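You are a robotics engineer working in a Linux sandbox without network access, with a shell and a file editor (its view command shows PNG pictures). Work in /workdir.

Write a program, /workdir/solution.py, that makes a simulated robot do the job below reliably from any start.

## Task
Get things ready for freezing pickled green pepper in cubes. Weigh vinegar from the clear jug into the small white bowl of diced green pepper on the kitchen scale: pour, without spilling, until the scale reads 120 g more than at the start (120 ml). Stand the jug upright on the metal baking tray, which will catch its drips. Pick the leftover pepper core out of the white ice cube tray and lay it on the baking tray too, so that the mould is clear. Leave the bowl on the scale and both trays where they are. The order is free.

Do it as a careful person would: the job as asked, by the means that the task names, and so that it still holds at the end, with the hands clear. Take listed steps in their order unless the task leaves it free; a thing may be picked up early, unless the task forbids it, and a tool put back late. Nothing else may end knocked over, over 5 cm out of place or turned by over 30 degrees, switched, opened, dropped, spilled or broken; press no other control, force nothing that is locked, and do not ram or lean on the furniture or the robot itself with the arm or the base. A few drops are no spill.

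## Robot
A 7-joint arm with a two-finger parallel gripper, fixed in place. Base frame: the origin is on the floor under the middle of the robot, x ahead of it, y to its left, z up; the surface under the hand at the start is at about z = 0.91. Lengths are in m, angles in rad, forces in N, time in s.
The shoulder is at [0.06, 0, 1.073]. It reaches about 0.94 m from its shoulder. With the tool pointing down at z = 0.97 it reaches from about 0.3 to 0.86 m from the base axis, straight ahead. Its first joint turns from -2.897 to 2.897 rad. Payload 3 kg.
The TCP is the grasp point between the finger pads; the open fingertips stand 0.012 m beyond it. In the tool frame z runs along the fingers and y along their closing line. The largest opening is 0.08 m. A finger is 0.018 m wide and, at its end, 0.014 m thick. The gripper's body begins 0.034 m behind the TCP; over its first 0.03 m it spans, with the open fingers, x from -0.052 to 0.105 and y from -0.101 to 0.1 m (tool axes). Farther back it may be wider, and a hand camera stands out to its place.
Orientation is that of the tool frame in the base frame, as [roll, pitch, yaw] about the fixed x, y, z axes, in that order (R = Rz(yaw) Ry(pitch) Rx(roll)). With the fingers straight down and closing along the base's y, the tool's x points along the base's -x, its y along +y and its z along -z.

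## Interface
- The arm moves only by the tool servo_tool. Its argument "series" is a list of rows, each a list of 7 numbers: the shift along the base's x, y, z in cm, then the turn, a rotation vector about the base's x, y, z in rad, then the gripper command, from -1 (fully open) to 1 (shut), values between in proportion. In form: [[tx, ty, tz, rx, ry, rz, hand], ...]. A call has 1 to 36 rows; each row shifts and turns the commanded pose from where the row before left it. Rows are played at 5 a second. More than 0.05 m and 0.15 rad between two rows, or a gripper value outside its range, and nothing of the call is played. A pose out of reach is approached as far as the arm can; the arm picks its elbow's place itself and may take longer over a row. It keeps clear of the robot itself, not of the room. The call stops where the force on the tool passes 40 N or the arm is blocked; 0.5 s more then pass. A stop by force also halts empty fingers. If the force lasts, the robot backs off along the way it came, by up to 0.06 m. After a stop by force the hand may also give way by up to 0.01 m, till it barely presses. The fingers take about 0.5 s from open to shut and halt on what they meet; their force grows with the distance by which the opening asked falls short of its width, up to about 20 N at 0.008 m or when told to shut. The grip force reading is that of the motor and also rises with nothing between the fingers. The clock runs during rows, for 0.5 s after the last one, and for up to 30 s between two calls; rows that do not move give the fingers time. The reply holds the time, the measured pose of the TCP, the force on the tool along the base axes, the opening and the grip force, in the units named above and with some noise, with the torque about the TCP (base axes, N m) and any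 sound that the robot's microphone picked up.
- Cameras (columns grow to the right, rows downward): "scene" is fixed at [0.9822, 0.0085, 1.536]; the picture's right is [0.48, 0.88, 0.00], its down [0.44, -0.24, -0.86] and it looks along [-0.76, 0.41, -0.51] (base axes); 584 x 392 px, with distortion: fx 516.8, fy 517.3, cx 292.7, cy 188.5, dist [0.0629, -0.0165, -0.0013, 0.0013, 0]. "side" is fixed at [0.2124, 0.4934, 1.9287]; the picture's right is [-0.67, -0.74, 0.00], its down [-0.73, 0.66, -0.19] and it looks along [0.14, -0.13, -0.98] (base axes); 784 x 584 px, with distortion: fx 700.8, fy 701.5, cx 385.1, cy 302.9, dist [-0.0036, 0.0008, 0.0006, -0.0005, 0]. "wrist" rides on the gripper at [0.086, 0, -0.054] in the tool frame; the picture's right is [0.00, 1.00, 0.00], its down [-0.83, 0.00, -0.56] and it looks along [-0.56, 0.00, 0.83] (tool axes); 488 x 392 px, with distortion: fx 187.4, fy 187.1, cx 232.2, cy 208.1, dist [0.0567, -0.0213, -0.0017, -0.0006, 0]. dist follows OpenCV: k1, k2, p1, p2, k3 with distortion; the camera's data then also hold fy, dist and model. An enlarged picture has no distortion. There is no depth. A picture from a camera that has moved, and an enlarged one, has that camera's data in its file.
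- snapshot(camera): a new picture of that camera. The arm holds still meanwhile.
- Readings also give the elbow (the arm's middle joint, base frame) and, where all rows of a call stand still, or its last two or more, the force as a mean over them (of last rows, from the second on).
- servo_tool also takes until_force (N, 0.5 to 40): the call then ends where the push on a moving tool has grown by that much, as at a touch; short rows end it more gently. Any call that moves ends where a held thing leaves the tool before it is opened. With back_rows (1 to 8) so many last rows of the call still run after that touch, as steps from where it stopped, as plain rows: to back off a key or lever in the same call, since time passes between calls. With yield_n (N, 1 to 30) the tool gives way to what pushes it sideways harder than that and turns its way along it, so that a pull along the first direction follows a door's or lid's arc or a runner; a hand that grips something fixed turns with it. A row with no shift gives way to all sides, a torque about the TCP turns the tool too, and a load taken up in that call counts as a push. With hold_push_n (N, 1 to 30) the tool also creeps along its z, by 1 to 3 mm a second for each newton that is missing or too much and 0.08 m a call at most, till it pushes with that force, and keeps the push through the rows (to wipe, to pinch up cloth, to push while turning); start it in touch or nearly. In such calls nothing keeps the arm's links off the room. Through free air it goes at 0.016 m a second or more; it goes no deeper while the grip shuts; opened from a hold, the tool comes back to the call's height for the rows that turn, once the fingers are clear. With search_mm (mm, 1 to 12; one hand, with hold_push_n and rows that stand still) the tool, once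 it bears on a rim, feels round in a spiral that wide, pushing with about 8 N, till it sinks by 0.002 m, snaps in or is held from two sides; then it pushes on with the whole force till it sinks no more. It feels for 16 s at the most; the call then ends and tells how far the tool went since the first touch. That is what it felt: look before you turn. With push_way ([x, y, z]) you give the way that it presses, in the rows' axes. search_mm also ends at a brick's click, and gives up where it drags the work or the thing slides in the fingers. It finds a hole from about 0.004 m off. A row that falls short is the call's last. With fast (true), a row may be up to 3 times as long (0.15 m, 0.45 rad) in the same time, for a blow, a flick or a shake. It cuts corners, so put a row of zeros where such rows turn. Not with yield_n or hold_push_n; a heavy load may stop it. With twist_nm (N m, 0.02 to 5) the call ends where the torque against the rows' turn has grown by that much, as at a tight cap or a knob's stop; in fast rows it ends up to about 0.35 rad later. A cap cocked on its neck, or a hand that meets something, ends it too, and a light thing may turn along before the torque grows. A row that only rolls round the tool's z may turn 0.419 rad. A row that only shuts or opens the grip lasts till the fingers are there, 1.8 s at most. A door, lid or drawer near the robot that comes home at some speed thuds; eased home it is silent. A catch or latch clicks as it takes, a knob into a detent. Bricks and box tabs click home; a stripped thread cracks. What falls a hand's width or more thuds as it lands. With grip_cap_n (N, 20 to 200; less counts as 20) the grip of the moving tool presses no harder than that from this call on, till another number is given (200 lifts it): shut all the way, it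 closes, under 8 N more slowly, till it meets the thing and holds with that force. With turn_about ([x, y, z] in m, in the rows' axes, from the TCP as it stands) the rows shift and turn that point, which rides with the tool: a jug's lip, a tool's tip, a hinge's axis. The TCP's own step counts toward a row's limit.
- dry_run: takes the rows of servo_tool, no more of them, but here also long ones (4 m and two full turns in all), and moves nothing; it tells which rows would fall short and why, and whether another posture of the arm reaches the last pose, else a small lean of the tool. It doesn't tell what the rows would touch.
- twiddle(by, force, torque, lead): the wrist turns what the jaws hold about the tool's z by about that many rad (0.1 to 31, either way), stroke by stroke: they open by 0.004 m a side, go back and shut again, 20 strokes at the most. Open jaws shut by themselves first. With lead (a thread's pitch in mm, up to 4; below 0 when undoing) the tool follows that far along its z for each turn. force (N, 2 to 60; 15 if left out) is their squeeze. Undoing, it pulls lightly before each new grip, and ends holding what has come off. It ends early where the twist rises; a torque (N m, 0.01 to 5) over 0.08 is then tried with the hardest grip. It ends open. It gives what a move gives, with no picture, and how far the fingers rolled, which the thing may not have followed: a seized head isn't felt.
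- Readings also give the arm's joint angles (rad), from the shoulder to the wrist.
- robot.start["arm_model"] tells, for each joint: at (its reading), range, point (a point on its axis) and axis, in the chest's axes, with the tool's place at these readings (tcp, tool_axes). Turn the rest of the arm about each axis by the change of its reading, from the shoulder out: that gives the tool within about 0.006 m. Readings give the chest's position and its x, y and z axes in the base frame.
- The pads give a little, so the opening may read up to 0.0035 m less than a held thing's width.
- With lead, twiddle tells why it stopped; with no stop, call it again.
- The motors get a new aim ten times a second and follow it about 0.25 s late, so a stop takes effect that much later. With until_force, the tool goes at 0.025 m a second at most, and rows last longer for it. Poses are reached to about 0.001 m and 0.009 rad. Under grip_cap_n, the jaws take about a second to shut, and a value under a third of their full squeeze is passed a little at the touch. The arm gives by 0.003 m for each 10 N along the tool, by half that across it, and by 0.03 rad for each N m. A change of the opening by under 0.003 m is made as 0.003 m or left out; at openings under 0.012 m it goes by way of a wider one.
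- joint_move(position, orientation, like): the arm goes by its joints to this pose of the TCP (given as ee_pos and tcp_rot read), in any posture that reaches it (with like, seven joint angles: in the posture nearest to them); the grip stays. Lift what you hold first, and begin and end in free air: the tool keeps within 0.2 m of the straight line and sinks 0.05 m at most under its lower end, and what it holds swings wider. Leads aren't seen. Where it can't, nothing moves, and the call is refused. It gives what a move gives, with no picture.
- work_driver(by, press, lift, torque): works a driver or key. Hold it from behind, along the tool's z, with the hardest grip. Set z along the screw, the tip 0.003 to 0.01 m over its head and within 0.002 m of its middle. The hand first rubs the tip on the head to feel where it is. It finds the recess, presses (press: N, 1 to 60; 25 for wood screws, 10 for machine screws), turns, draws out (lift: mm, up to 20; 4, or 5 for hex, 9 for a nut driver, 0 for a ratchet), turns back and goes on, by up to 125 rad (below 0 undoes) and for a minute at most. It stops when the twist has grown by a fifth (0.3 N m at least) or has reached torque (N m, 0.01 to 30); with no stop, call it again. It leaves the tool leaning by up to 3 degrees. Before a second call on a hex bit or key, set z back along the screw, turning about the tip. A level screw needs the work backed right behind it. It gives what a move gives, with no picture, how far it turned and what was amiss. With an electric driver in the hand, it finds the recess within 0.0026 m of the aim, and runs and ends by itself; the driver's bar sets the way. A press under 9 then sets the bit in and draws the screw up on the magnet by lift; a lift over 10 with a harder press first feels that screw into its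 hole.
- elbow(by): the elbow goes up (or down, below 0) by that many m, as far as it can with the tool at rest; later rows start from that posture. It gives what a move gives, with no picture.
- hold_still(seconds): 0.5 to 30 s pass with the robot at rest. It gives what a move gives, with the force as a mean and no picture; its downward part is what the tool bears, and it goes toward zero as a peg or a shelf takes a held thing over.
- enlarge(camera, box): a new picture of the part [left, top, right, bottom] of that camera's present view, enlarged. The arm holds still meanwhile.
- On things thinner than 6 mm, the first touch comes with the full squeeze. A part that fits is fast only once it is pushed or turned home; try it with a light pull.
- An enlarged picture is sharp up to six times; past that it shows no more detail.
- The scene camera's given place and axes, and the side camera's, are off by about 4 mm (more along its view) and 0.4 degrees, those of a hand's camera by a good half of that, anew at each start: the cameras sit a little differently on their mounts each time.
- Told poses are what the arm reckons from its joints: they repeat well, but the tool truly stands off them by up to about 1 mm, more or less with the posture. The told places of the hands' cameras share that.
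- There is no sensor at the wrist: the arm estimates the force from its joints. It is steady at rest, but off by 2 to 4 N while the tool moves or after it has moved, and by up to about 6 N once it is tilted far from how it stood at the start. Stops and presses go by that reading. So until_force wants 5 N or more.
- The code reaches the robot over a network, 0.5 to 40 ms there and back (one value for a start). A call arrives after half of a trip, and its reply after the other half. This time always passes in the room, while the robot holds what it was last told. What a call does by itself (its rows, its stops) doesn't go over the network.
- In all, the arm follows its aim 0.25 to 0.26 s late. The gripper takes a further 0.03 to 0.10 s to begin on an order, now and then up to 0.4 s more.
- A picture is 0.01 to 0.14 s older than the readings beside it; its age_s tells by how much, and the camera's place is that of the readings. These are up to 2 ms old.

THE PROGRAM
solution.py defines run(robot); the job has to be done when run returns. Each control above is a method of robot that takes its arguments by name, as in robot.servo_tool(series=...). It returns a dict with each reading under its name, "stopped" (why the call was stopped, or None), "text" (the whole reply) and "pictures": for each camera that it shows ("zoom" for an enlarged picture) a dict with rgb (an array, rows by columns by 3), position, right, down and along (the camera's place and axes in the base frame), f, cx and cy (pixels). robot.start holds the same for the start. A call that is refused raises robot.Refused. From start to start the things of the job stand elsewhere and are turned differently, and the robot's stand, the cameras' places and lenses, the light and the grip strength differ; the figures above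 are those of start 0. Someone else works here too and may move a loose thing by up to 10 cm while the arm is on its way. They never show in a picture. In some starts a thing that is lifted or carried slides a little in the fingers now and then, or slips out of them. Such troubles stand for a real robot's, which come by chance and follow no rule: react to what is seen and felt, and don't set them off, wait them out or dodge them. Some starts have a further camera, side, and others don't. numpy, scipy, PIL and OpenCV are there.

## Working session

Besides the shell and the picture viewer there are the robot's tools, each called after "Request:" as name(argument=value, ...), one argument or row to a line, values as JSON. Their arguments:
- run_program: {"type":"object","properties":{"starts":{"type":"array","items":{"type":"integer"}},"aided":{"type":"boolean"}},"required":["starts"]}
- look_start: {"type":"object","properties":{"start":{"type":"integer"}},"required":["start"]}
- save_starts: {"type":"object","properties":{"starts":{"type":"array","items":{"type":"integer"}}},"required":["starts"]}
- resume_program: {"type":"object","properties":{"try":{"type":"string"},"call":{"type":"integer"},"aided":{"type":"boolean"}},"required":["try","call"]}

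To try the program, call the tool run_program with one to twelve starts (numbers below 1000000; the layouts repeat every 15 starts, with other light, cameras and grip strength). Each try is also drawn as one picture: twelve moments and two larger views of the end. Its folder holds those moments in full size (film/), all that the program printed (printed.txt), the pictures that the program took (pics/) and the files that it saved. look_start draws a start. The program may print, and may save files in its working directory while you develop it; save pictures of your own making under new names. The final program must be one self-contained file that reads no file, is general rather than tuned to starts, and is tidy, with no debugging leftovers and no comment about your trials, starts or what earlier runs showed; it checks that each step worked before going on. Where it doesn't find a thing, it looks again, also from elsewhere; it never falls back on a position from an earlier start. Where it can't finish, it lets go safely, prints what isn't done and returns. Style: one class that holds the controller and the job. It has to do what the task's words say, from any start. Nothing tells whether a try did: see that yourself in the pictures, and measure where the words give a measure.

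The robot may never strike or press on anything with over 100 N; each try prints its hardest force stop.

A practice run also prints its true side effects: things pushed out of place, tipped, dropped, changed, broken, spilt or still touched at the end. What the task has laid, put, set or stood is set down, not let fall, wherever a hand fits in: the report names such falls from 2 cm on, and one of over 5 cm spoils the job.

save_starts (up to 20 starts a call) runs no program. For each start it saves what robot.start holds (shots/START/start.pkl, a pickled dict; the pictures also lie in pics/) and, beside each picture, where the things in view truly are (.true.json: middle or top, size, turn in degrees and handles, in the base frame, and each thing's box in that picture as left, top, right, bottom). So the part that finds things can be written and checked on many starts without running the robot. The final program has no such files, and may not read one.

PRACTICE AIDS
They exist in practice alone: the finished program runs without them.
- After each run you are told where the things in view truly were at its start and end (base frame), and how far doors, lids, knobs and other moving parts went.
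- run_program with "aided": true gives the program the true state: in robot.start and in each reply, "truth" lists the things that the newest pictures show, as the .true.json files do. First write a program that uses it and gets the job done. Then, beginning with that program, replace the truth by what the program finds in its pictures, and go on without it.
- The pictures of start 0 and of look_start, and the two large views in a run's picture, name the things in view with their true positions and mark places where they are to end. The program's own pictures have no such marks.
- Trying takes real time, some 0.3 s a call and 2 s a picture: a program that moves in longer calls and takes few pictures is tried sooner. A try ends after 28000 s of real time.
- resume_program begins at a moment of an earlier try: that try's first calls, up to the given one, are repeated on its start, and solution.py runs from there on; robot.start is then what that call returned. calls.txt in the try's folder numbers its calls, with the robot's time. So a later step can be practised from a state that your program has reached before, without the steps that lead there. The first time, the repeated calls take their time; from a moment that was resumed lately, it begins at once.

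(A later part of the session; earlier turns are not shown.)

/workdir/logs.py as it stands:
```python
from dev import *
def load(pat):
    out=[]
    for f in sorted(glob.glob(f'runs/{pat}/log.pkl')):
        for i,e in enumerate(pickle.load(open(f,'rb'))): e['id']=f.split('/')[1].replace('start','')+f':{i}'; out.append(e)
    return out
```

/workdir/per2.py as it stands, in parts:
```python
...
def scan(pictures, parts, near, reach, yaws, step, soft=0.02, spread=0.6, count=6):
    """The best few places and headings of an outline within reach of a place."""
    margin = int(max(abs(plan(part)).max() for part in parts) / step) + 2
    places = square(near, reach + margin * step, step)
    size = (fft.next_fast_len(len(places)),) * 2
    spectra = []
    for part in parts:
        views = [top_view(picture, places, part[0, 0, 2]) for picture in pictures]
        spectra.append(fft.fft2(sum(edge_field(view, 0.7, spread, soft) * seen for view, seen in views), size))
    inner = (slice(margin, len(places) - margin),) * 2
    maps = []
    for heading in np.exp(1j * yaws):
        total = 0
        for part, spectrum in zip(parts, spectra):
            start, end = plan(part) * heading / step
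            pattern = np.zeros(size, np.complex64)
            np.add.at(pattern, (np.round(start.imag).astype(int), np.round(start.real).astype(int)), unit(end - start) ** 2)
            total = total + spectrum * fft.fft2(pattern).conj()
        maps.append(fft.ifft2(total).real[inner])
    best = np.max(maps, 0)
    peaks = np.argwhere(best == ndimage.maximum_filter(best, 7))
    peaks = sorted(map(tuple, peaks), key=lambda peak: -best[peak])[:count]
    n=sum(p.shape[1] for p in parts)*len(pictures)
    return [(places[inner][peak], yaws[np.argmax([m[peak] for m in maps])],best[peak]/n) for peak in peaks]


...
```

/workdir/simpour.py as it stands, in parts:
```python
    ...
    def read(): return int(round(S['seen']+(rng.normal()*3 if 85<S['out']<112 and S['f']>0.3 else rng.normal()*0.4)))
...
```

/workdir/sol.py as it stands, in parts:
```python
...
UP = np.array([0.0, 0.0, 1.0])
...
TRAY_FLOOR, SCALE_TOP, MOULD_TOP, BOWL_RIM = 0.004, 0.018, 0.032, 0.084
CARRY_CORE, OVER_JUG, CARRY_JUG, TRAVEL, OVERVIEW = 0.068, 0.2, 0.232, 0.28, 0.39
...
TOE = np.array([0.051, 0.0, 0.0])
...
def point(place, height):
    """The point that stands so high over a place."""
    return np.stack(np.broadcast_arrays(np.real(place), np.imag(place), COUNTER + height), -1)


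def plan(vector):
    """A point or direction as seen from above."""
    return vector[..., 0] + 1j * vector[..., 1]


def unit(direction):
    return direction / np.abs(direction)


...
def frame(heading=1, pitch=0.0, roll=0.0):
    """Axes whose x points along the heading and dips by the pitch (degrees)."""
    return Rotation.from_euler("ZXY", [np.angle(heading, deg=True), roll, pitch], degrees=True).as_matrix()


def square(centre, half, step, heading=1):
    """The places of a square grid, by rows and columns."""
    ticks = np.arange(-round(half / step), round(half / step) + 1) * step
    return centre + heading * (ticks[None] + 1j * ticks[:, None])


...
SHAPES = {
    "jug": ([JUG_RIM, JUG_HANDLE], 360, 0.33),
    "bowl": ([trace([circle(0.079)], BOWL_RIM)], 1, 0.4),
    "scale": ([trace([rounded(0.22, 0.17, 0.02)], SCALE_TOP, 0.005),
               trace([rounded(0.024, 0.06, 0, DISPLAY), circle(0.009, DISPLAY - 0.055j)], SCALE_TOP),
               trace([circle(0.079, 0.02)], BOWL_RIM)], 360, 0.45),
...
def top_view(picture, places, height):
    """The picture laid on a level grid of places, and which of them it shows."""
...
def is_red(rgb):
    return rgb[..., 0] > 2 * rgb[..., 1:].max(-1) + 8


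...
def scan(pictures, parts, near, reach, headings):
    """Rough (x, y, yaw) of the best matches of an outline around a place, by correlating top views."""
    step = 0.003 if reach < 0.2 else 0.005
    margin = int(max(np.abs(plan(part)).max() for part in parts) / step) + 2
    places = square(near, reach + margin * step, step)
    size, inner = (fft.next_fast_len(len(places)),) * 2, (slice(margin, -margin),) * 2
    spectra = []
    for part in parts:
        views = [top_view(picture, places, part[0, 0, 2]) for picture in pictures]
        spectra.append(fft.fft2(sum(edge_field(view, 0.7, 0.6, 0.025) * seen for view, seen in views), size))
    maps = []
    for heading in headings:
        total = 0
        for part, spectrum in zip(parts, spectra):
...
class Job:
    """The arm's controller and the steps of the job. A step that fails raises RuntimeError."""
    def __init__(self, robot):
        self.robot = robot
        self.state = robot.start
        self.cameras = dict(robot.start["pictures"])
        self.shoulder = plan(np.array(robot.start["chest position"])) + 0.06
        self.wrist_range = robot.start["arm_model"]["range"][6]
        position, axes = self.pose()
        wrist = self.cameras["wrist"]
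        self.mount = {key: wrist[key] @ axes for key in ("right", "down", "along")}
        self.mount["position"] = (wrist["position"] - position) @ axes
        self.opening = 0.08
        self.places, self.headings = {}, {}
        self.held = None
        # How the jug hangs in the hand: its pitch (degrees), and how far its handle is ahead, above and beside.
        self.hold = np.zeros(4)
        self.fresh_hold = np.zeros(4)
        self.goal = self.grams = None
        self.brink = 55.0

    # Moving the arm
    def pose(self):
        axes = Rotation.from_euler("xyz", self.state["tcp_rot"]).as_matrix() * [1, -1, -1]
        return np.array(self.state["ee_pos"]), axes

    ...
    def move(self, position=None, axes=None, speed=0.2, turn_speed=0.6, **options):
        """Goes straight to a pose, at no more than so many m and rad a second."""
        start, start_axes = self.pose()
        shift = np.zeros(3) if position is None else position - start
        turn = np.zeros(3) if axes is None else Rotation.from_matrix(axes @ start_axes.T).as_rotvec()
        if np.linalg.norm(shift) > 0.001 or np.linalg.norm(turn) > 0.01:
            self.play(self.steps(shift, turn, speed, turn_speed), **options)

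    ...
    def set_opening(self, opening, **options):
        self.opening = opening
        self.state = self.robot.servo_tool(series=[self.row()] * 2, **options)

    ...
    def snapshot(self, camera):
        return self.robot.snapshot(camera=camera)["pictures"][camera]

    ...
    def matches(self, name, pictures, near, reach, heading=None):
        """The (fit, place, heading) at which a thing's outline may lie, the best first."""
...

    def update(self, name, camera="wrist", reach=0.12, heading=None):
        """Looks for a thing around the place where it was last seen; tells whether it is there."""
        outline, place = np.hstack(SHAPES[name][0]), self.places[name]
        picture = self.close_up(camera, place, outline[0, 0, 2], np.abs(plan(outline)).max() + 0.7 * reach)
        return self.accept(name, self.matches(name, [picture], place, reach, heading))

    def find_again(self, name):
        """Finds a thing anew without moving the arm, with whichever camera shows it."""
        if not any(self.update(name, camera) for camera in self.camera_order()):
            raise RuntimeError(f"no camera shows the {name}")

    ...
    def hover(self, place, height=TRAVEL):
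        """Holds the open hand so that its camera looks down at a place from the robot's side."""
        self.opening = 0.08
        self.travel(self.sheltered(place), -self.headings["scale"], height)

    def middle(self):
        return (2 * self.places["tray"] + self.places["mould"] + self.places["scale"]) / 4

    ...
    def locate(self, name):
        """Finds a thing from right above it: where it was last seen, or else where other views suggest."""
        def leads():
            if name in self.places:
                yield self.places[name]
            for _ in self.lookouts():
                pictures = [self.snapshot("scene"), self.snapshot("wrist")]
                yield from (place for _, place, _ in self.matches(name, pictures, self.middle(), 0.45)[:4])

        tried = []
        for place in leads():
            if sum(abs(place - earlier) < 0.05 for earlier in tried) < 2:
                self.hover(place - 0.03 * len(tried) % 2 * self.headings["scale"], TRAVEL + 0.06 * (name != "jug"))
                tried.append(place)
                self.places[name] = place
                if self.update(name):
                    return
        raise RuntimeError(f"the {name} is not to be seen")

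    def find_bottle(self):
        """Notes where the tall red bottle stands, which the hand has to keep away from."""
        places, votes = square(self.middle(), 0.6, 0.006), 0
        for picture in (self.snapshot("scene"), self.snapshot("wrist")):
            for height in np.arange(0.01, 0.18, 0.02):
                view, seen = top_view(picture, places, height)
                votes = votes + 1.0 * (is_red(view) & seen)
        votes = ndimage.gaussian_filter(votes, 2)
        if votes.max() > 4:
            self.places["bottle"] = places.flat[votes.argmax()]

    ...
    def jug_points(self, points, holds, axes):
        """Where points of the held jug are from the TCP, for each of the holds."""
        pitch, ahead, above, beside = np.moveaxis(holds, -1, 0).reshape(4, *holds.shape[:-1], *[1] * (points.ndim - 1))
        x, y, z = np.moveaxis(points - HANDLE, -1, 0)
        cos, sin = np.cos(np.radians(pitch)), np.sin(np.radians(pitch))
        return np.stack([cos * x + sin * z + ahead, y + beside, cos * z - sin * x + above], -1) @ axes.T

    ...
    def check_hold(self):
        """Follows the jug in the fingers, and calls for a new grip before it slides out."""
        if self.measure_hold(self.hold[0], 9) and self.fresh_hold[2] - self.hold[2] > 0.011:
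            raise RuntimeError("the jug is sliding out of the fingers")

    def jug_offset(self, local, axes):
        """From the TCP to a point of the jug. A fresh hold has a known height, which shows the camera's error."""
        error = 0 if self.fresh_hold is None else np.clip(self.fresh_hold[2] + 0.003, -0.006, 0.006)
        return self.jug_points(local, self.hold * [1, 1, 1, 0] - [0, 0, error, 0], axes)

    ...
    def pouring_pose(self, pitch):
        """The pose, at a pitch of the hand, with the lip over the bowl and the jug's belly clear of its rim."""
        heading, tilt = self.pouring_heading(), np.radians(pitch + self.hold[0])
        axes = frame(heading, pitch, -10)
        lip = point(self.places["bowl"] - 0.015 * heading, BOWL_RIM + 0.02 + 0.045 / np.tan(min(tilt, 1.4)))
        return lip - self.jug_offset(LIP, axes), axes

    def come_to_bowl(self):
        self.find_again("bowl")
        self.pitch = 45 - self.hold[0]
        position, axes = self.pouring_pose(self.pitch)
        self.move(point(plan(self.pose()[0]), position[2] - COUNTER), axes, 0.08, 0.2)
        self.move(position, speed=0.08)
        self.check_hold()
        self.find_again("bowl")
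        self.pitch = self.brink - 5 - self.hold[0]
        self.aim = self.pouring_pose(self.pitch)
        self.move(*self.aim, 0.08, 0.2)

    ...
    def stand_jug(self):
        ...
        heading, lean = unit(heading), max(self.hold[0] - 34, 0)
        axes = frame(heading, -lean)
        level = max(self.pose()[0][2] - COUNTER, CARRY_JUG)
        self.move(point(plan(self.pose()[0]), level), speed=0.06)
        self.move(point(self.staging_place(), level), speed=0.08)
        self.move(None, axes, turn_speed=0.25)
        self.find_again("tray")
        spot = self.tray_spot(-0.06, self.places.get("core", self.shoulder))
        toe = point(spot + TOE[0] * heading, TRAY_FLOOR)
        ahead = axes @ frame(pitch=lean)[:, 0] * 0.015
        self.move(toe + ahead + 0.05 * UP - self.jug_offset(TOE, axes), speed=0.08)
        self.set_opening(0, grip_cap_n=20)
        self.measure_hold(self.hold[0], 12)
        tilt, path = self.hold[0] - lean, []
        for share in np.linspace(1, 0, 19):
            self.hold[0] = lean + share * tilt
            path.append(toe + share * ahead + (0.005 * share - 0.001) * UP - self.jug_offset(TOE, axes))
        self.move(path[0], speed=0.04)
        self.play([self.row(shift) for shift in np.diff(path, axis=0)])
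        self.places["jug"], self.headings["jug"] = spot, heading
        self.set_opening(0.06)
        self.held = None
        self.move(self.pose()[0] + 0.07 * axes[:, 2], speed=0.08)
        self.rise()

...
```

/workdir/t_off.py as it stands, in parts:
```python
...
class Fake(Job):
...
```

View /workdir/v/m.png

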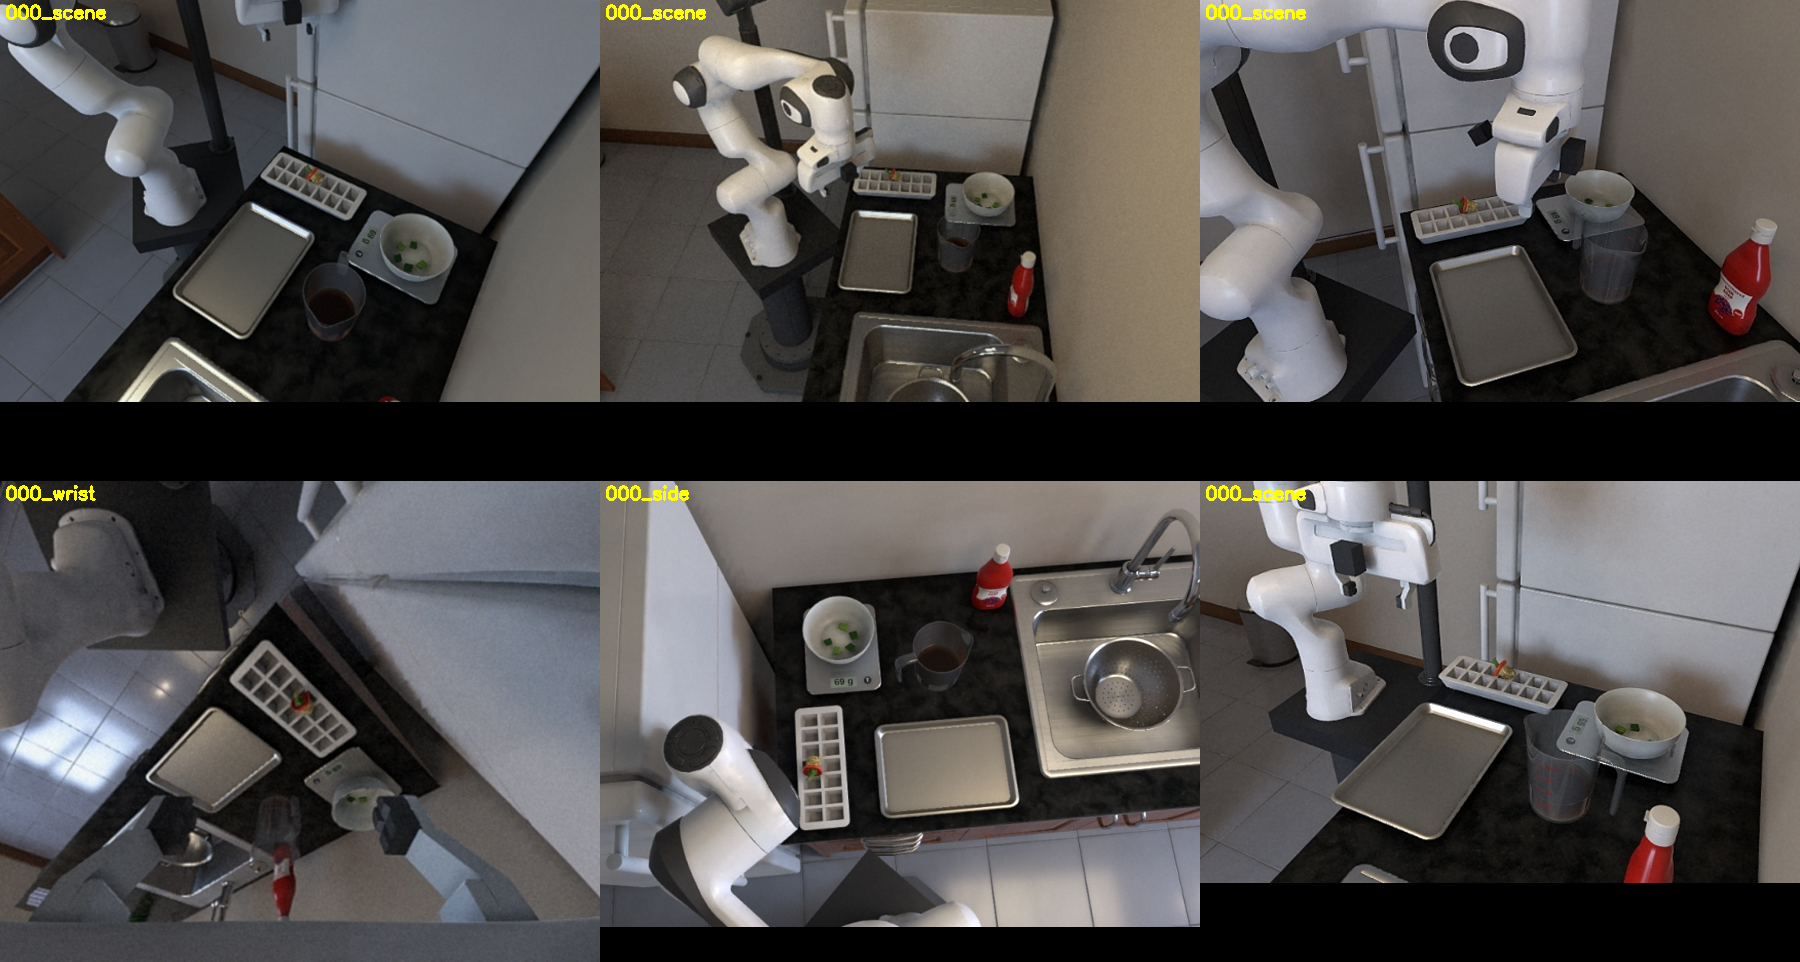

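```bash
cd /workdir && sed -n '/def move_core/,/def turn_jug/p;/def pick_core/,/def turn_jug/p' sol_v1.py | head -80; grep -n "def " sol_v1.py
```

```text
    def pick_core(self):
        place = self.places["mould"][0]
        self.opening = 0.08
        self.travel(self.sheltered(place), -self.facing, 0.3)
        self.update("mould")
        place, height, axis = self.find_core(self.close_up("wrist", place, MOULD_TOP, 0.2))
        for _ in range(4):
            heading = axis * np.sign((axis / -self.facing).real)
            self.move(point(place, height + 0.075), frame(heading))
            last = place
            place, height, axis = self.find_core(self.close_up("wrist", place, height, 0.06))
            if abs(place - last) < 0.01:
                break
        self.opening = 0.064
        self.move(point(place, height + 0.045), frame(heading))
        self.move(point(place, height + 0.002), speed=0.06, until_force=10)
        self.opening = 0.053
        while self.state["gripper_force"] < 3 and self.opening > 0.02:
            self.set_opening(self.opening - 0.0032)
            self.note(f"close {self.opening:.4f} {self.state['width']} {self.state['gripper_force']}", False)
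        self.move(point(place, MOULD_TOP + 0.06), speed=0.05)
        self.note("core lifted")

    def lay_core(self):
        self.update("tray")
        middle, along = self.tray_end(self.places["jug"][0] + 0.2 * (self.facing - 1j * self.facing))
        spot = middle + 0.088 * along
        heading = 1j * along * np.sign((1j * along / (-self.facing + 0.6j * self.facing)).real)
        self.move(point(self.sheltered(plan(self.pose()[0])), MOULD_TOP + 0.06), speed=0.15)
        self.swing(point(spot, MOULD_TOP + 0.06), heading, 0.15)
        self.note("core over tray")
        self.move(point(spot, TRAY_FLOOR + 0.04), speed=0.08)
        self.move(point(spot, TRAY_FLOOR + 0.014), speed=0.02, until_force=5)
        self.note("core down")
        self.set_opening(0.064)
        self.move(point(spot, 0.1), speed=0.1)
        self.rise()
        self.places["core"] = self.find_core(self.close_up("wrist", spot, TRAY_FLOOR, 0.15))

    # The jug

    def handle_place(self, jug):
        return jug[0] + jug[1] * HANDLE[0]

    def can_grip(self, jug):
        place = self.handle_place(jug)
        return self.has_room(place, jug[1]) and self.reaches(place, jug[1], (0.22, HANDLE[2]))

    def look_at_jug(self):
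        self.opening = 0.08
        self.travel(self.sheltered(self.places["jug"][0] - 0.02 * self.facing), -self.facing)
        self.update("jug")

    def turn_jug(self):
47:def point(place, height):
52:def plan(vector):
57:def unit(direction):
61:def frame(heading=1, pitch=0.0, roll=0.0):
66:def project(picture, points):
77:def square(centre, half, step, heading=1):
83:def top_view(picture, places, height):
100:    def __init__(self, robot):
115:    def pose(self):
118:    def row(self, shift=(0, 0, 0), turn=(0, 0, 0)):
121:    def play(self, rows, **options):
129:    def steps(self, shift, turn, speed, spin):
133:    def move(self, position=None, axes=None, speed=0.2, spin=0.6, **options):
140:    def wrist_angle(self, place, heading):
145:    def swing_angle(self, place, heading):
152:    def swing(self, position, heading, speed=0.2, spin=0.6):
156:    def rise(self):
164:    def travel(self, place, heading, height=TRAVEL):
175:    def drawn_in(self, place):
179:    def sheltered(self, place):
184:    def set_opening(self, opening, **options):
188:    def has_room(self, place, heading):
201:    def reaches(self, place, heading, heights):
209:    def snapshot(self, camera):
213:    def enlarge(self, camera, points):
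227:    def close_up(self, camera, place, height, radius):
232:    def read_digits(self, picture):
251:    def read_scale(self, low=0, high=9999):
260:    def survey(self):
277:    def update(self, name, reach=0.13):
288:    def tray_end(self, away_from):
293:    def pick_core(self):
316:    def lay_core(self):
334:    def handle_place(self, jug):
337:    def can_grip(self, jug):
341:    def look_at_jug(self):
346:    def turn_jug(self):
380:    def pouring_heading(self):
384:    def staging_place(self):
387:    def grip_jug(self):
403:    def jug_tilt(self):
407:    def jug_offset(self, local, axes):
412:    def lift_jug(self):
425:    def pouring_pose(self, tilt):
431:    def tilt_by(self, tilt, change):
437:    def pour(self):
466:    def stand_jug(self):
492:    def note(self, *words):
495:    def run(self):
508:def run(robot):
```

```bash
cd /workdir && cat > t_upd.py <<'E'
from t_off import *
for e in load(sys.argv[1]):
    if 'tray' not in e['T'] or e['kind']!='find' or len(e['pics'])!=1 or e['name'] not in sys.argv[2].split(','): continue
    j=Fake(e); c,d=e['true']; t0=time.time(); M=j.matches(e['name'],e['pics'],c+0.01,0.12)
    print(e['id'],e['name'],np.round(e['pose'][0][2],2),[(round(float(m[0]),2),int(1000*abs(m[1]-c))) for m in M[:4]],'%.1f'%(time.time()-t0))
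E
python3 t_upd.py '01[34]_start*' bowl,tray
```

```text
013_0:7 tray 1.3 [(0.8, 3), (0.46, 24), (0.14, 65), (0.13, 66)] 0.4
013_0:9 bowl 1.3 [(0.89, 1), (0.3, 21), (0.07, 90), (0.06, 110)] 0.1
013_0:13 tray 1.0 [(0.2, 68), (0.14, 66), (0.0, 11), (0.0, 3)] 0.4Traceback (most recent call last):
  File "/workdir/t_upd.py", line 4, in <module>
    j=Fake(e); c,d=e['true']; t0=time.time(); M=j.matches(e['name'],e['pics'],c+0.01,0.12)
                                                ~~~~~~~~~^^^^^^^^^^^^^^^^^^^^^^^^^^^^^^^^^
  File "/workdir/sol.py", line 387, in matches
    for start in scan(pictures, parts, near, reach, headings):
                 ~~~~^^^^^^^^^^^^^^^^^^^^^^^^^^^^^^^^^^^^^^^^
  File "/workdir/sol.py", line 217, in scan
    place = places[inner][row, column]
            ~~~~~~~~~~~~~^^^^^^^^^^^^^
IndexError: index 83 is out of bounds for axis 1 with size 81
```

```bash
cd /workdir && python3 - <<'E'
s=open('sol.py').read()
def rep(a,b):
    global s
    assert s.count(a)==1,(s.count(a),a)
    s=s.replace(a,b)
rep("(slice(margin, -margin),) * 2","(slice(margin, len(places) - margin),) * 2")
open('sol.py','w').write(s)
E
python3 t_upd.py '01[34]_start*' bowl,tray
```

```text
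013_0:7 tray 1.3 [(0.8, 3), (0.46, 24), (0.14, 65), (0.13, 66)] 0.3
013_0:9 bowl 1.3 [(0.89, 1), (0.3, 21), (0.07, 90), (0.06, 110)] 0.1
013_0:13 tray 1.0 [(0.2, 68), (0.14, 66), (0.0, 11), (0.0, 3)] 0.3
013_0:21 bowl 1.14 [(0.42, 3), (0.13, 70), (0.11, 52), (0.09, 75)] 0.1
013_0:23 bowl 1.16 [(0.39, 5), (0.2, 45), (0.18, 43), (0.17, 43)] 0.1
013_0:24 tray 1.16 [(0.73, 5), (0.34, 37), (0.16, 67), (0.12, 69)] 0.3
013_0:26 tray 1.14 [(0.44, 5), (0.15, 65), (0.15, 66), (0.13, 20)] 0.3
013_14:7 tray 1.3 [(0.87, 6), (0.87, 6), (0.27, 52), (0.27, 52)] 0.3
013_14:9 bowl 1.3 [(0.92, 3), (0.11, 68), (0.1, 88), (0.09, 69)] 0.1
013_14:13 tray 1.0 [(0.28, 70), (0.09, 112), (0.0, 4), (0.0, 5)] 0.3
013_14:23 bowl 1.15 [(0.35, 7), (0.18, 36), (0.12, 58), (0.12, 77)] 0.1
013_14:25 bowl 1.16 [(0.23, 19), (0.14, 52), (0.13, 37), (0.1, 72)] 0.1
013_14:26 tray 1.16 [(0.67, 7), (0.37, 26), (0.35, 15), (0.33, 28)] 0.3
013_14:28 tray 1.14 [(0.37, 7), (0.26, 17), (0.22, 25), (0.19, 18)] 0.3
014_2:7 tray 1.3 [(0.82, 2), (0.45, 17), (0.44, 23), (0.33, 12)] 0.3
014_2:9 bowl 1.3 [(0.82, 6), (0.2, 32), (0.07, 43), (0.05, 67)] 0.1
014_2:13 tray 1.0 [(0.0, 151), (0.0, 153), (0.0, 12), (0.0, 6)] 0.3
014_2:20 bowl 1.14 [(0.8, 1), (0.12, 69), (0.11, 26), (0.09, 34)] 0.1
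014_2:22 bowl 1.16 [(0.51, 1), (0.13, 33), (0.12, 84), (0.12, 70)] 0.1
014_2:23 tray 1.16 [(0.82, 3), (0.39, 28), (0.27, 53), (0.21, 61)] 0.3
014_2:25 tray 1.14 [(0.45, 0), (0.31, 19), (0.21, 54), (0.21, 112)] 0.3
014_3:7 tray 1.3 [(0.76, 5), (0.76, 5), (0.55, 18), (0.23, 47)] 0.4
014_3:9 bowl 1.3 [(0.64, 7), (0.27, 13), (0.09, 67), (0.07, 71)] 0.1
014_3:13 tray 1.0 [(0.4, 59), (0.34, 34), (0.34, 34), (0.24, 35)] 0.3
014_3:20 bowl 1.14 [(0.85, 3), (0.15, 18), (0.12, 68), (0.1, 51)] 0.1
014_3:22 bowl 1.16 [(0.61, 2), (0.2, 37), (0.15, 45), (0.14, 41)] 0.1
014_3:23 tray 1.16 [(0.79, 3), (0.79, 4), (0.16, 70), (0.12, 59)] 0.3
014_3:25 tray 1.14 [(0.56, 2), (0.18, 62), (0.17, 65), (0.13, 50)] 0.3
014_4:7 tray 1.3 [(0.86, 3), (0.85, 3), (0.85, 3), (0.43, 6)] 0.4
014_4:9 bowl 1.3 [(0.84, 1), (0.33, 25), (0.14, 53), (0.1, 77)] 0.1
014_4:13 tray 1.0 [(0.15, 124), (0.0, 110), (0.0, 118), (0.0, 113)] 0.3
014_4:22 bowl 1.15 [(0.79, 2), (0.21, 30), (0.15, 52), (0.14, 53)] 0.1
014_4:24 bowl 1.16 [(0.5, 1), (0.16, 56), (0.15, 49), (0.13, 35)] 0.1
014_4:25 tray 1.16 [(0.67, 4), (0.25, 72), (0.23, 59), (0.2, 65)] 0.3
014_4:27 tray 1.14 [(0.46, 0), (0.23, 22), (0.21, 96), (0.21, 96)] 0.3
014_5:7 tray 1.3 [(0.75, 1), (0.41, 22), (0.32, 24), (0.25, 61)] 0.4
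014_5:9 bowl 1.3 [(0.74, 4), (0.28, 20), (0.08, 85), (0.07, 52)] 0.1
014_5:13 tray 1.0 [(0.0, 4), (0.0, 8), (0.0, 63), (0.0, 64)] 0.3
014_5:20 bowl 1.15 [(0.64, 5), (0.15, 39), (0.14, 32), (0.12, 26)] 0.1
014_5:22 bowl 1.16 [(0.41, 3), (0.15, 54), (0.13, 43), (0.11, 47)] 0.1
014_5:23 tray 1.16 [(0.68, 2), (0.41, 18), (0.26, 63), (0.25, 78)] 0.3
014_5:25 tray 1.14 [(0.4, 4), (0.24, 17), (0.22, 25), (0.18, 47)] 0.3
014_6:7 tray 1.3 [(0.84, 3), (0.23, 60), (0.21, 63), (0.2, 63)] 0.3
014_6:9 bowl 1.3 [(0.83, 4), (0.25, 21), (0.08, 83), (0.08, 74)] 0.1
014_6:13 tray 1.0 [(0.2, 106), (0.04, 111), (0.0, 3), (0.0, 31)] 0.3
014_6:20 bowl 1.15 [(0.89, 2), (0.15, 35), (0.12, 50), (0.1, 50)] 0.1
014_6:22 bowl 1.16 [(0.61, 2), (0.16, 34), (0.15, 54), (0.14, 39)] 0.1
014_6:23 tray 1.16 [(0.8, 2), (0.25, 59), (0.23, 77), (0.19, 50)] 0.3
014_6:25 tray 1.14 [(0.53, 2), (0.28, 24), (0.28, 23), (0.22, 108)] 0.3
014_7:7 tray 1.3 [(0.81, 4), (0.38, 10), (0.28, 66), (0.22, 66)] 0.4
014_7:9 bowl 1.3 [(0.82, 3), (0.49, 22), (0.12, 78), (0.12, 88)] 0.1
014_7:13 tray 1.0 [(0.0, 1), (0.0, 20), (0.0, 61), (0.0, 56)] 0.3
014_7:20 bowl 1.15 [(0.77, 3), (0.31, 30), (0.26, 17), (0.2, 52)] 0.1
014_7:22 bowl 1.16 [(0.58, 4), (0.26, 44), (0.24, 42), (0.22, 55)] 0.1
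014_7:23 tray 1.16 [(0.71, 8), (0.23, 66), (0.2, 66), (0.19, 77)] 0.4
014_7:25 tray 1.14 [(0.41, 2), (0.41, 2), (0.2, 94), (0.2, 94)] 0.3
```

```bash
cd /workdir && python3 - <<'E'
s=open('sol.py').read()
def rep(a,b):
    global s
    assert s.count(a)==1,(s.count(a),a)
    s=s.replace(a,b)
rep('''        self.fresh_hold = np.zeros(4)
        self.goal = self.grams = None
        self.brink = 55.0
''','''        self.fresh_hold = None
        # The hand's pitch and pose as last aimed at while pouring, and the jug's tilt at which vinegar ran.
        self.pitch, self.aim, self.brink = 0.0, None, 55.0
        self.goal = self.grams = None
''')
rep('''    def update(self, name, camera="wrist", reach=0.12, heading=None):
        """Looks for a thing around the place where it was last seen; tells whether it is there."""
        outline, place = np.hstack(SHAPES[name][0]), self.places[name]
''','''    def update(self, name, camera="wrist", reach=0.12, place=None, heading=None):
        """Looks for a thing around a place, or where it was last seen; tells whether it is there."""
        outline, place = np.hstack(SHAPES[name][0]), place or self.places[name]
''')
rep('''            if sum(abs(place - earlier) < 0.05 for earlier in tried) < 2:
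                self.hover(place - 0.03 * len(tried) % 2 * self.headings["scale"], TRAVEL + 0.06 * (name != "jug"))
                tried.append(place)
                self.places[name] = place
                if self.update(name):
                    return
''','''            looks = sum(abs(place - earlier) < 0.05 for earlier in tried)
            if looks < 2:
                self.hover(place - 0.04 * looks * self.headings["scale"], TRAVEL if name == "jug" else TRAVEL + 0.06)
                if self.update(name, place=place):
                    return
                tried.append(place)
''')
rep('''        places, votes = square(self.middle(), 0.6, 0.006), 0
        for picture in (self.snapshot("scene"), self.snapshot("wrist")):
            for height in np.arange(0.01, 0.18, 0.02):
                view, seen = top_view(picture, places, height)
                votes = votes + 1.0 * (is_red(view) & seen)
        votes = ndimage.gaussian_filter(votes, 2)
        if votes.max() > 4:
''','''        places, votes = square(self.middle(), 0.6, 0.005), 0
        for picture in map(self.snapshot, self.cameras):
            for height in np.arange(0.055, 0.24, 0.01):
                view, seen = top_view(picture, places, height)
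                votes = votes + (is_red(view) & seen) * (1.0 if height < 0.14 else 2.0 if height < 0.18 else -2.0)
        votes = ndimage.gaussian_filter(votes, 1.5)
        if votes.max() > 6:
''')
rep('''        self.check_hold()
        self.find_again("bowl")
        self.pitch = self.brink''','''        self.check_hold()
        self.update("bowl")
        self.pitch = self.brink''')
rep('''        position, axes = self.pose()
        heading = plan(axes[:, 1]) / 1j
        tilt = np.degrees(np.arcsin(-axes[2, 0])) + self.hold[0]
        if tilt > 48:
            self.move(*self.pouring_pose(45 - self.hold[0]), 0.1, 0.4)
        heading, lean = unit(heading), max(self.hold[0] - 34, 0)
        axes = frame(heading, -lean)
''','''        if self.aim:
            self.move(*self.pouring_pose(45 - self.hold[0]), 0.1, 0.4)
            self.aim = None
        heading, lean = unit(plan(self.pose()[1][:, 1])) / 1j, max(self.hold[0] - 34, 0)
        axes = frame(heading, -lean)
''')
rep('''        toe = point(spot + TOE[0] * heading, TRAY_FLOOR)
        ahead = axes @ frame(pitch=lean)[:, 0] * 0.015
        self.move(toe + ahead + 0.05 * UP - self.jug_offset(TOE, axes), speed=0.08)
        self.set_opening(0, grip_cap_n=20)
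        self.measure_hold(self.hold[0], 12)
        tilt, path = self.hold[0] - lean, []
        for share in np.linspace(1, 0, 19):
            self.hold[0] = lean + share * tilt
            path.append(toe + share * ahead + (0.005 * share - 0.001) * UP - self.jug_offset(TOE, axes))
''','''        shares = np.linspace(1, 0, 19)
        toes = point(spot + (TOE[0] + 0.015 * shares) * heading, TRAY_FLOOR - 0.001 + 0.005 * shares)
        self.move(toes[0] + 0.046 * UP - self.jug_offset(TOE, axes), speed=0.08)
        self.set_opening(0, grip_cap_n=20)
        self.measure_hold(self.hold[0], 12)
        pitches = lean + shares * (self.hold[0] - lean)
        path = [toe - self.jug_offset(TOE, axes, pitch) for toe, pitch in zip(toes, pitches)]
''')
rep('''    def jug_offset(self, local, axes):
        """From the TCP to a point of the jug. A fresh hold has a known height, which shows the camera's error."""
        error = 0 if self.fresh_hold is None else np.clip(self.fresh_hold[2] + 0.003, -0.006, 0.006)
        return self.jug_points(local, self.hold * [1, 1, 1, 0] - [0, 0, error, 0], axes)
''','''    def jug_offset(self, local, axes, pitch=None):
        """From the TCP to a point of the jug. A fresh hold has a known height, which shows the camera's error."""
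        error = 0 if self.fresh_hold is None else np.clip(self.fresh_hold[2] + 0.003, -0.006, 0.006)
        hold = np.array([self.hold[0] if pitch is None else pitch, self.hold[1], self.hold[2] - error, 0])
        return self.jug_points(local, hold, axes)
''')
rep('''        self.held = None
        self.set_opening(max(self.opening, 0.045))''','''        self.held = self.aim = None
        self.set_opening(max(self.opening, 0.045))''')
open('sol.py','w').write(s)
E
cat > aid.py <<'E'


import pickle, traceback, time
cx=lambda t: complex(*t['centre'][:2]); hd=lambda t: np.exp(1j*np.radians(t['yaw']))
class Spy:
    def __init__(s,r):
        s.r=r; s.start=r.start; s.T={}; s.n=0; s.fresh=set(); s.Refused=r.Refused; s.clock=0; s.take(r.start); s.lastpics=[]
    def take(s,rep):
        s.clock=rep.get('clock',s.clock)
        if 'truth' in rep: s.fresh={t['name'] for t in rep['truth']}
        for t in rep.get('truth',[]):
            old=s.T.get(t['name']); k='centre' if 'centre' in t else 'top'
            if old and k in old and t['name'] not in('measuring jug','red pepper core') and np.linalg.norm(np.subtract(old[k],t[k]))>0.004: print('  MOVED',t['name'],s.n,old[k],t[k])
            s.T[t['name']]=t
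    def __getattr__(s,k):
        f=getattr(s.r,k)
        if not callable(f): return f
        def g(**a):
            try: rep=f(**a)
            except s.r.Refused as e: print('  REFUSED',k,e); raise
            s.n+=1
            if k!='dry_run':
                s.take(rep)
                if k in('enlarge','snapshot'): s.lastpics=list(rep['pictures'].values())
                known=('clock','ee_pos','tcp_rot','force','moment','width','gripper_force','joint angles','elbow','chest position','chest axes','mean force',"joints allow a turn about the tool's z of")
                x=[l for l in rep['text'].split('\n') if l.split(':')[0] not in known]
                if k in('servo_tool','hold_still') and (x or rep['stopped']): print('  !!',s.n,rep['clock'],str(rep['stopped'])[:80],[l[:150] for l in x if not l.startswith('stopped')],rep['ee_pos'],rep['force'],rep['joint angles'])
            elif not rep['text'].startswith('every'): print('  dry',rep['text'][:100])
            return rep
        return g
class Watched(Job):
    log=[]
    def keep(s,kind,pics,**k):
        s.log.append(dict(kind=kind,pics=pics,T=dict(s.robot.T),pose=s.pose(),clock=s.state['clock'],n=s.robot.n,hold=s.hold.copy(),places=dict(s.places),headings=dict(s.headings),**k))
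    def say(s,*a): print(f'[{s.robot.n} {s.robot.clock:.0f}s]',*a)
    def true(s,name):
        T=s.robot.T; n={'scale':'small white bowl','bowl':'small white bowl','mould':'ice cube tray','tray':'baking tray','jug':'measuring jug'}[name]
        if name=='tray' and 'tray' in T: return complex(*T['tray']['top'][:2]),hd(T['tray'])
        if n not in T: return None
        t=T[n]
        if name=='scale': f=hd(t)*-1j; return cx(t)-0.02*f,f
        if name=='jug': return cx(t)-0.0135*hd(t),-hd(t)
        return cx(t),hd(t)
    def matches(s,name,pictures,near,reach,heading=None):
        M=Job.matches(s,name,pictures,near,reach,heading); r=s.true(name); k=360/SHAPES[name][1]
        s.keep('find',pictures,name=name,near=near,reach=reach,true=r,heading=heading)
        s.say(' match',name,reach,[(round(float(m[0]),2),*((int(1000*abs(m[1]-r[0])),round(np.angle((m[2]/r[1])**k,deg=True)/k)) if r else (int(1000*abs(m[1]-near)),))) for m in M[:3]])
        return M
    def find_bottle(s):
        Job.find_bottle(s); s.say(' bottle',np.round((s.places.get('bottle',9)-s.places['bowl'])/s.headings['scale'],3))
    def find_core(s,picture,near,reach):
        r=Job.find_core(s,picture,near,reach); t=s.robot.T.get('red pepper core'); s.keep('core',[picture],near=near,reach=reach)
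        s.say(' core',r and t and (np.round(1000*(r[0]-cx(t))/hd(t)),round(np.angle((r[1]/hd(t))**2,deg=True)/2)),t and (t['centre'],t['yaw'],t['tilt']), r is not None); return r
    def true_hold(s):
        t=s.robot.T.get('measuring jug')
        if not t: return np.zeros(4)
        p,G=s.pose(); c=G.T@(t['centre']-p); h=G.T@(t['handles'][0]-p)
        d=c-h; pitch=np.degrees(np.arctan2(-d[2],d[0])-np.arctan2(0.0075,0.0805))
        cands=np.arange(-30,110,0.1); e=[abs(np.degrees(np.arccos((G@frame(pitch=a))[2,2].clip(-1,1)))-t['tilt'])+0.3*abs(a-pitch) for a in cands]; pitch=cands[np.argmin(e)]
        sh=c-frame(pitch=pitch)@[0.0795,0,-0.0435]
        return np.array([pitch,sh[0],sh[2],sh[1]])
    def measure_hold(s,pitch,leeway):
        before=s.hold.copy(); fresh=s.fresh_hold; r=Job.measure_hold(s,pitch,leeway); t=s.true_hold(); f=lambda h:np.round(h*[1,1e3,1e3,1e3],1).tolist()
        s.keep('hold',s.robot.lastpics,true=t,before=before,pitch=pitch,leeway=leeway,fresh=fresh)
        s.say(' hold',r,'exp',round(pitch,1),'got',f(s.hold),'true',f(t),'w',s.state['width']); return r
    def read_digits(s,picture):
        r=Job.read_digits(s,picture)
        if r is None: s.say(' unread'); s.keep('unread',[picture])
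        else: print(f'{s.pitch+s.hold[0]:.1f}:{r}',end=' ')
        return r
    def attempt(s,step,tries):
        def watched():
            try: step()
            except Exception as e: s.say('TROUBLE',repr(e),traceback.extract_tb(e.__traceback__)[-1].name,[f.name for f in traceback.extract_tb(e.__traceback__)][1:]); raise
        return Job.attempt(s,watched,tries)
def wrap(name):
    def f(s,*a,**k):
        print(); l=s.state; s.say(name,'p',l['ee_pos'],'w',l['width'],'g',l['gripper_force'],'F',l['force']); return getattr(Job,name)(s,*a,**k)
    setattr(Watched,name,f)
for n in 'survey pick_core lay_core release_here core_is_on_tray grip_jug turn_jug lift_jug come_to_bowl pour_portion settle stand_jug jug_is_on_tray let_go'.split(): wrap(n)
def run(robot):
    import io,contextlib
    buf=io.StringIO(); t0=time.process_time()
    with contextlib.redirect_stdout(buf):
        j=Watched(Spy(robot))
        try: j.run()
        except Exception: print(traceback.format_exc())
        print('cpu',time.process_time()-t0,'clock',j.robot.clock,'calls',j.robot.n)
    open('out.txt','w').write(buf.getvalue())
    print('\n'.join(l[:200] for l in buf.getvalue().split('\n') if any(k in l for k in('TROUBLE','Error','Not done','Nothing','reads','MOVED'))))
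    pickle.dump(j.log,open('log.pkl','wb'))
E
cat sol.py aid.py > solution.py; python3 -c "import solution"
```

```text
(no output)
```

Request:
run_program(
  starts=[8,9],
  aided=true,
)

```text
start 8: the program ran to its end; ended at 143 s after 165 calls; force stops 0; side effects: none; picture: runs/015_start8/film.png
truly, at the start (base frame, m): measuring jug middle [0.553, 0.351, 0.982], turned 148.0 degrees; small white bowl middle [0.477, 0.562, 0.961], turned 135.0 degrees; tray top [0.4, 0.187, 0.914], turned 135.0 degrees; red pepper core middle [0.203, 0.399, 0.958], turned -140.0 degrees; freezer door middle [-0.198, 0.62, 1.265], turned to 0.0 degrees (shut 0.0, open 112.0); ice cube tray middle [0.223, 0.392, 0.926], turned -135.0 degrees
truly, at the end (base frame, m): measuring jug middle [0.36, 0.252, 0.986], turned -46.0 degrees; small white bowl middle [0.477, 0.562, 0.961], turned 135.0 degrees; tray top [0.399, 0.188, 0.914], turned 135.0 degrees; red pepper core middle [0.397, 0.2, 0.931], turned -127.0 degrees; baking tray middle [0.399, 0.188, 0.919], turned 135.0 degrees; ice cube tray middle [0.223, 0.392, 0.926], turned -135.0 degrees; kitchen scale tare button middle [0.441, 0.448, 0.929], slid to -0.0 (shut 0.0, open 0.002); green pepper chunk middle [0.472, 0.538, 0.935], turned -98.0 degrees; green pepper chunk middle [0.454, 0.55, 0.935], turned -149.0 degrees; kitchen scale middle [0.463, 0.548, 0.919], turned -45.0 degrees; green pepper chunk middle [0.459, 0.573, 0.935], turned 152.0 degrees; green pepper chunk middle [0.492, 0.567, 0.935], turned -28.0 degrees
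truly, parts that move: freezer door turns from 0 (shut) to 112 (open) degrees: 0 at the start, 0 to 0 on the way, 0 at the end; kitchen scale tare button slides from 0 (shut) to 2 (open) mm: -0 at the start, -0 to -0 on the way, -0 at the end; top sink unit drawer slides from 0 (shut) to 475 (open) mm: 0 at the start, 0 to 0 on the way, 0 at the end; second sink unit drawer slides from 0 (shut) to 475 (open) mm: 0 at the start, 0 to 0 on the way, 0 at the end; dish soap flip lid turns from 0 (shut) to 150 (open) degrees: -0 at the start, -0 to -0 on the way, -0 at the end
.935]
  MOVED green pepper chunk 156 [0.454, 0.55, 0.935] [0.459, 0.573, 0.935]
  MOVED green pepper chunk 156 [0.459, 0.573, 0.935] [0.492, 0.567, 0.935]
  MOVED green pepper chunk 156 [0.492, 0.567, 0.935] [0.5, 0.591, 0.935]
  MOVED green pepper chunk 157 [0.5, 0.591, 0.935] [0.472, 0.538, 0.935]
  MOVED green pepper chunk 157 [0.472, 0.538, 0.935] [0.454, 0.55, 0.935]
  MOVED green pepper chunk 157 [0.454, 0.55, 0.935] [0.459, 0.573, 0.935]
  MOVED green pepper chunk 157 [0.459, 0.573, 0.935] [0.492, 0.567, 0.935]
  MOVED green pepper chunk 157 [0.492, 0.567, 0.935] [0.5, 0.591, 0.935]
  MOVED green pepper chunk 158 [0.5, 0.591, 0.935] [0.472, 0.538, 0.935]
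  MOVED green pepper chunk 158 [0.472, 0.538, 0.935] [0.454, 0.55, 0.935]
  MOVED green pepper chunk 158 [0.454, 0.55, 0.935] [0.459, 0.573, 0.935]
  MOVED green pepper chunk 158 [0.459, 0.573, 0.935] [0.492, 0.567, 0.935]
  MOVED green pepper chunk 158 [0.492, 0.567, 0.935] [0.5, 0.591, 0.935]
  MOVED green pepper chunk 159 [0.5, 0.591, 0.935] [0.472, 0.538, 0.935]
  MOVED green pepper chunk 159 [0.472, 0.538, 0.935] [0.454, 0.55, 0.935]
  MOVED green pepper chunk 159 [0.454, 0.55, 0.935] [0.492, 0.567, 0.935]
  MOVED green pepper chunk 159 [0.492, 0.567, 0.935] [0.459, 0.573, 0.935]
  MOVED green pepper chunk 160 [0.459, 0.573, 0.935] [0.472, 0.538, 0.935]
  MOVED green pepper chunk 160 [0.472, 0.538, 0.935] [0.454, 0.55, 0.935]
  MOVED green pepper chunk 160 [0.454, 0.55, 0.935] [0.492, 0.567, 0.935]
  MOVED green pepper chunk 160 [0.492, 0.567, 0.935] [0.459, 0.573, 0.935]
  MOVED green pepper chunk 161 [0.459, 0.573, 0.935] [0.472, 0.538, 0.935]
  MOVED green pepper chunk 163 [0.472, 0.538, 0.935] [0.454, 0.55, 0.935]
  MOVED green pepper chunk 163 [0.454, 0.55, 0.935] [0.459, 0.573, 0.935]
  MOVED green pepper chunk 163 [0.459, 0.573, 0.935] [0.492, 0.567, 0.935]
  MOVED green pepper chunk 164 [0.492, 0.567, 0.935] [0.472, 0.538, 0.935]
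  MOVED green pepper chunk 164 [0.472, 0.538, 0.935] [0.454, 0.55, 0.935]
  MOVED green pepper chunk 164 [0.454, 0.55, 0.935] [0.459, 0.573, 0.935]
  MOVED green pepper chunk 164 [0.459, 0.573, 0.935] [0.492, 0.567, 0.935]
  MOVED green pepper chunk 165 [0.492, 0.567, 0.935] [0.472, 0.538, 0.935]
  MOVED green pepper chunk 165 [0.472, 0.538, 0.935] [0.454, 0.55, 0.935]
  MOVED green pepper chunk 165 [0.454, 0.55, 0.935] [0.459, 0.573, 0.935]
  MOVED green pepper chunk 165 [0.459, 0.573, 0.935] [0.492, 0.567, 0.935]
The scale reads 122 g more than at the start.

start 9: the program ran to its end; ended at 427 s after 478 calls; force stops 0; side effects: none; picture: runs/015_start9/film.png
truly, at the start (base frame, m): measuring jug middle [0.317, -0.564, 0.982], turned 47.0 degrees; small white bowl middle [0.601, -0.403, 0.961], turned 45.0 degrees; tray top [0.164, -0.301, 0.914], turned 60.0 degrees; red pepper core middle [0.438, -0.129, 0.958], turned 130.0 degrees; ice cube tray middle [0.431, -0.149, 0.926], turned 135.0 degrees; kitchen scale tare button middle [0.487, -0.367, 0.929], slid to -0.0 (shut 0.0, open 0.002); green pepper chunk middle [0.588, -0.375, 0.935], turned 121.0 degrees; green pepper chunk middle [0.57, -0.401, 0.935], turned 176.0 degrees; baking tray middle [0.164, -0.301, 0.919], turned 60.0 degrees; kitchen scale middle [0.587, -0.389, 0.919], turned -135.0 degrees; green pepper chunk middle [0.617, -0.378, 0.935], turned 62.0 degrees; green pepper chunk middle [0.584, -0.428, 0.935], turned -127.0 degrees
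truly, at the end (base frame, m): measuring jug middle [0.192, -0.391, 0.995], turned -146.0 degrees; small white bowl middle [0.601, -0.403, 0.961], turned 45.0 degrees; tray top [0.164, -0.301, 0.914], turned 60.0 degrees; red pepper core middle [0.211, -0.23, 0.931], turned 129.0 degrees; ice cube tray middle [0.432, -0.15, 0.926], turned 135.0 degrees; kitchen scale tare button middle [0.487, -0.367, 0.929], slid to -0.0 (shut 0.0, open 0.002); baking tray middle [0.164, -0.301, 0.919], turned 60.0 degrees; green pepper chunk middle [0.584, -0.383, 0.935], turned 119.0 degrees; green pepper chunk middle [0.571, -0.405, 0.935], turned 174.0 degrees; kitchen scale middle [0.587, -0.389, 0.919], turned -135.0 degrees; green pepper chunk middle [0.617, -0.377, 0.935], turned 61.0 degrees; green pepper chunk middle [0.587, -0.422, 0.935], turned -138.0 degrees; green pepper chunk middle [0.61, -0.419, 0.935], turned -144.0 degrees
truly, parts that move: kitchen scale tare button slides from 0 (shut) to 2 (open) mm: -0 at the start, -0 to -0 on the way, -0 at the end; freezer door turns from 0 (shut) to 112 (open) degrees: 0 at the start, 0 to 0 on the way, 0 at the end; dish soap flip lid turns from 0 (shut) to 150 (open) degrees: -0 at the start, -0 to -0 on the way, -0 at the end; tap spout turns from 0 (shut) to 60 (open) degrees: 0 at the start, 0 to 0 on the way, 0 at the end; top sink unit drawer slides from 0 (shut) to 475 (open) mm: 0 at the start, 0 to 0 on the way, 0 at the end
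.383, 0.935]
  MOVED green pepper chunk 461 [0.584, -0.383, 0.935] [0.571, -0.405, 0.935]
  MOVED green pepper chunk 461 [0.571, -0.405, 0.935] [0.617, -0.377, 0.935]
  MOVED green pepper chunk 461 [0.617, -0.377, 0.935] [0.587, -0.422, 0.935]
  MOVED green pepper chunk 461 [0.587, -0.422, 0.935] [0.61, -0.419, 0.935]
  MOVED green pepper chunk 468 [0.61, -0.419, 0.935] [0.571, -0.405, 0.935]
  MOVED green pepper chunk 468 [0.571, -0.405, 0.935] [0.584, -0.383, 0.935]
  MOVED green pepper chunk 468 [0.584, -0.383, 0.935] [0.587, -0.422, 0.935]
  MOVED green pepper chunk 468 [0.587, -0.422, 0.935] [0.617, -0.377, 0.935]
  MOVED green pepper chunk 468 [0.617, -0.377, 0.935] [0.61, -0.419, 0.935]
  MOVED green pepper chunk 469 [0.61, -0.419, 0.935] [0.571, -0.405, 0.935]
  MOVED green pepper chunk 469 [0.571, -0.405, 0.935] [0.584, -0.383, 0.935]
  MOVED green pepper chunk 469 [0.584, -0.383, 0.935] [0.587, -0.422, 0.935]
  MOVED green pepper chunk 469 [0.587, -0.422, 0.935] [0.617, -0.377, 0.935]
  MOVED green pepper chunk 469 [0.617, -0.377, 0.935] [0.61, -0.419, 0.935]
  MOVED green pepper chunk 476 [0.61, -0.419, 0.935] [0.584, -0.383, 0.935]
  MOVED green pepper chunk 476 [0.584, -0.383, 0.935] [0.571, -0.405, 0.935]
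  MOVED green pepper chunk 476 [0.571, -0.405, 0.935] [0.617, -0.377, 0.935]
  MOVED green pepper chunk 476 [0.617, -0.377, 0.935] [0.587, -0.422, 0.935]
  MOVED green pepper chunk 476 [0.587, -0.422, 0.935] [0.61, -0.419, 0.935]
  MOVED green pepper chunk 477 [0.61, -0.419, 0.935] [0.584, -0.383, 0.935]
  MOVED green pepper chunk 477 [0.584, -0.383, 0.935] [0.571, -0.405, 0.935]
  MOVED green pepper chunk 477 [0.571, -0.405, 0.935] [0.617, -0.377, 0.935]
  MOVED green pepper chunk 477 [0.617, -0.377, 0.935] [0.587, -0.422, 0.935]
  MOVED green pepper chunk 477 [0.587, -0.422, 0.935] [0.61, -0.419, 0.935]
[477 426s] TROUBLE RuntimeError('the jug is not to be seen') locate ['weigh_vinegar', 'f', 'jug_is_on_tray', 'locate']
  MOVED green pepper chunk 478 [0.61, -0.419, 0.935] [0.584, -0.383, 0.935]
  MOVED green pepper chunk 478 [0.584, -0.383, 0.935] [0.571, -0.405, 0.935]
  MOVED green pepper chunk 478 [0.571, -0.405, 0.935] [0.617, -0.377, 0.935]
  MOVED green pepper chunk 478 [0.617, -0.377, 0.935] [0.587, -0.422, 0.935]
  MOVED green pepper chunk 478 [0.587, -0.422, 0.935] [0.61, -0.419, 0.935]
Not done: weighing the vinegar and standing the jug on the baking tray (the jug is not to be seen).
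The scale reads 120 g more than at the start.
```

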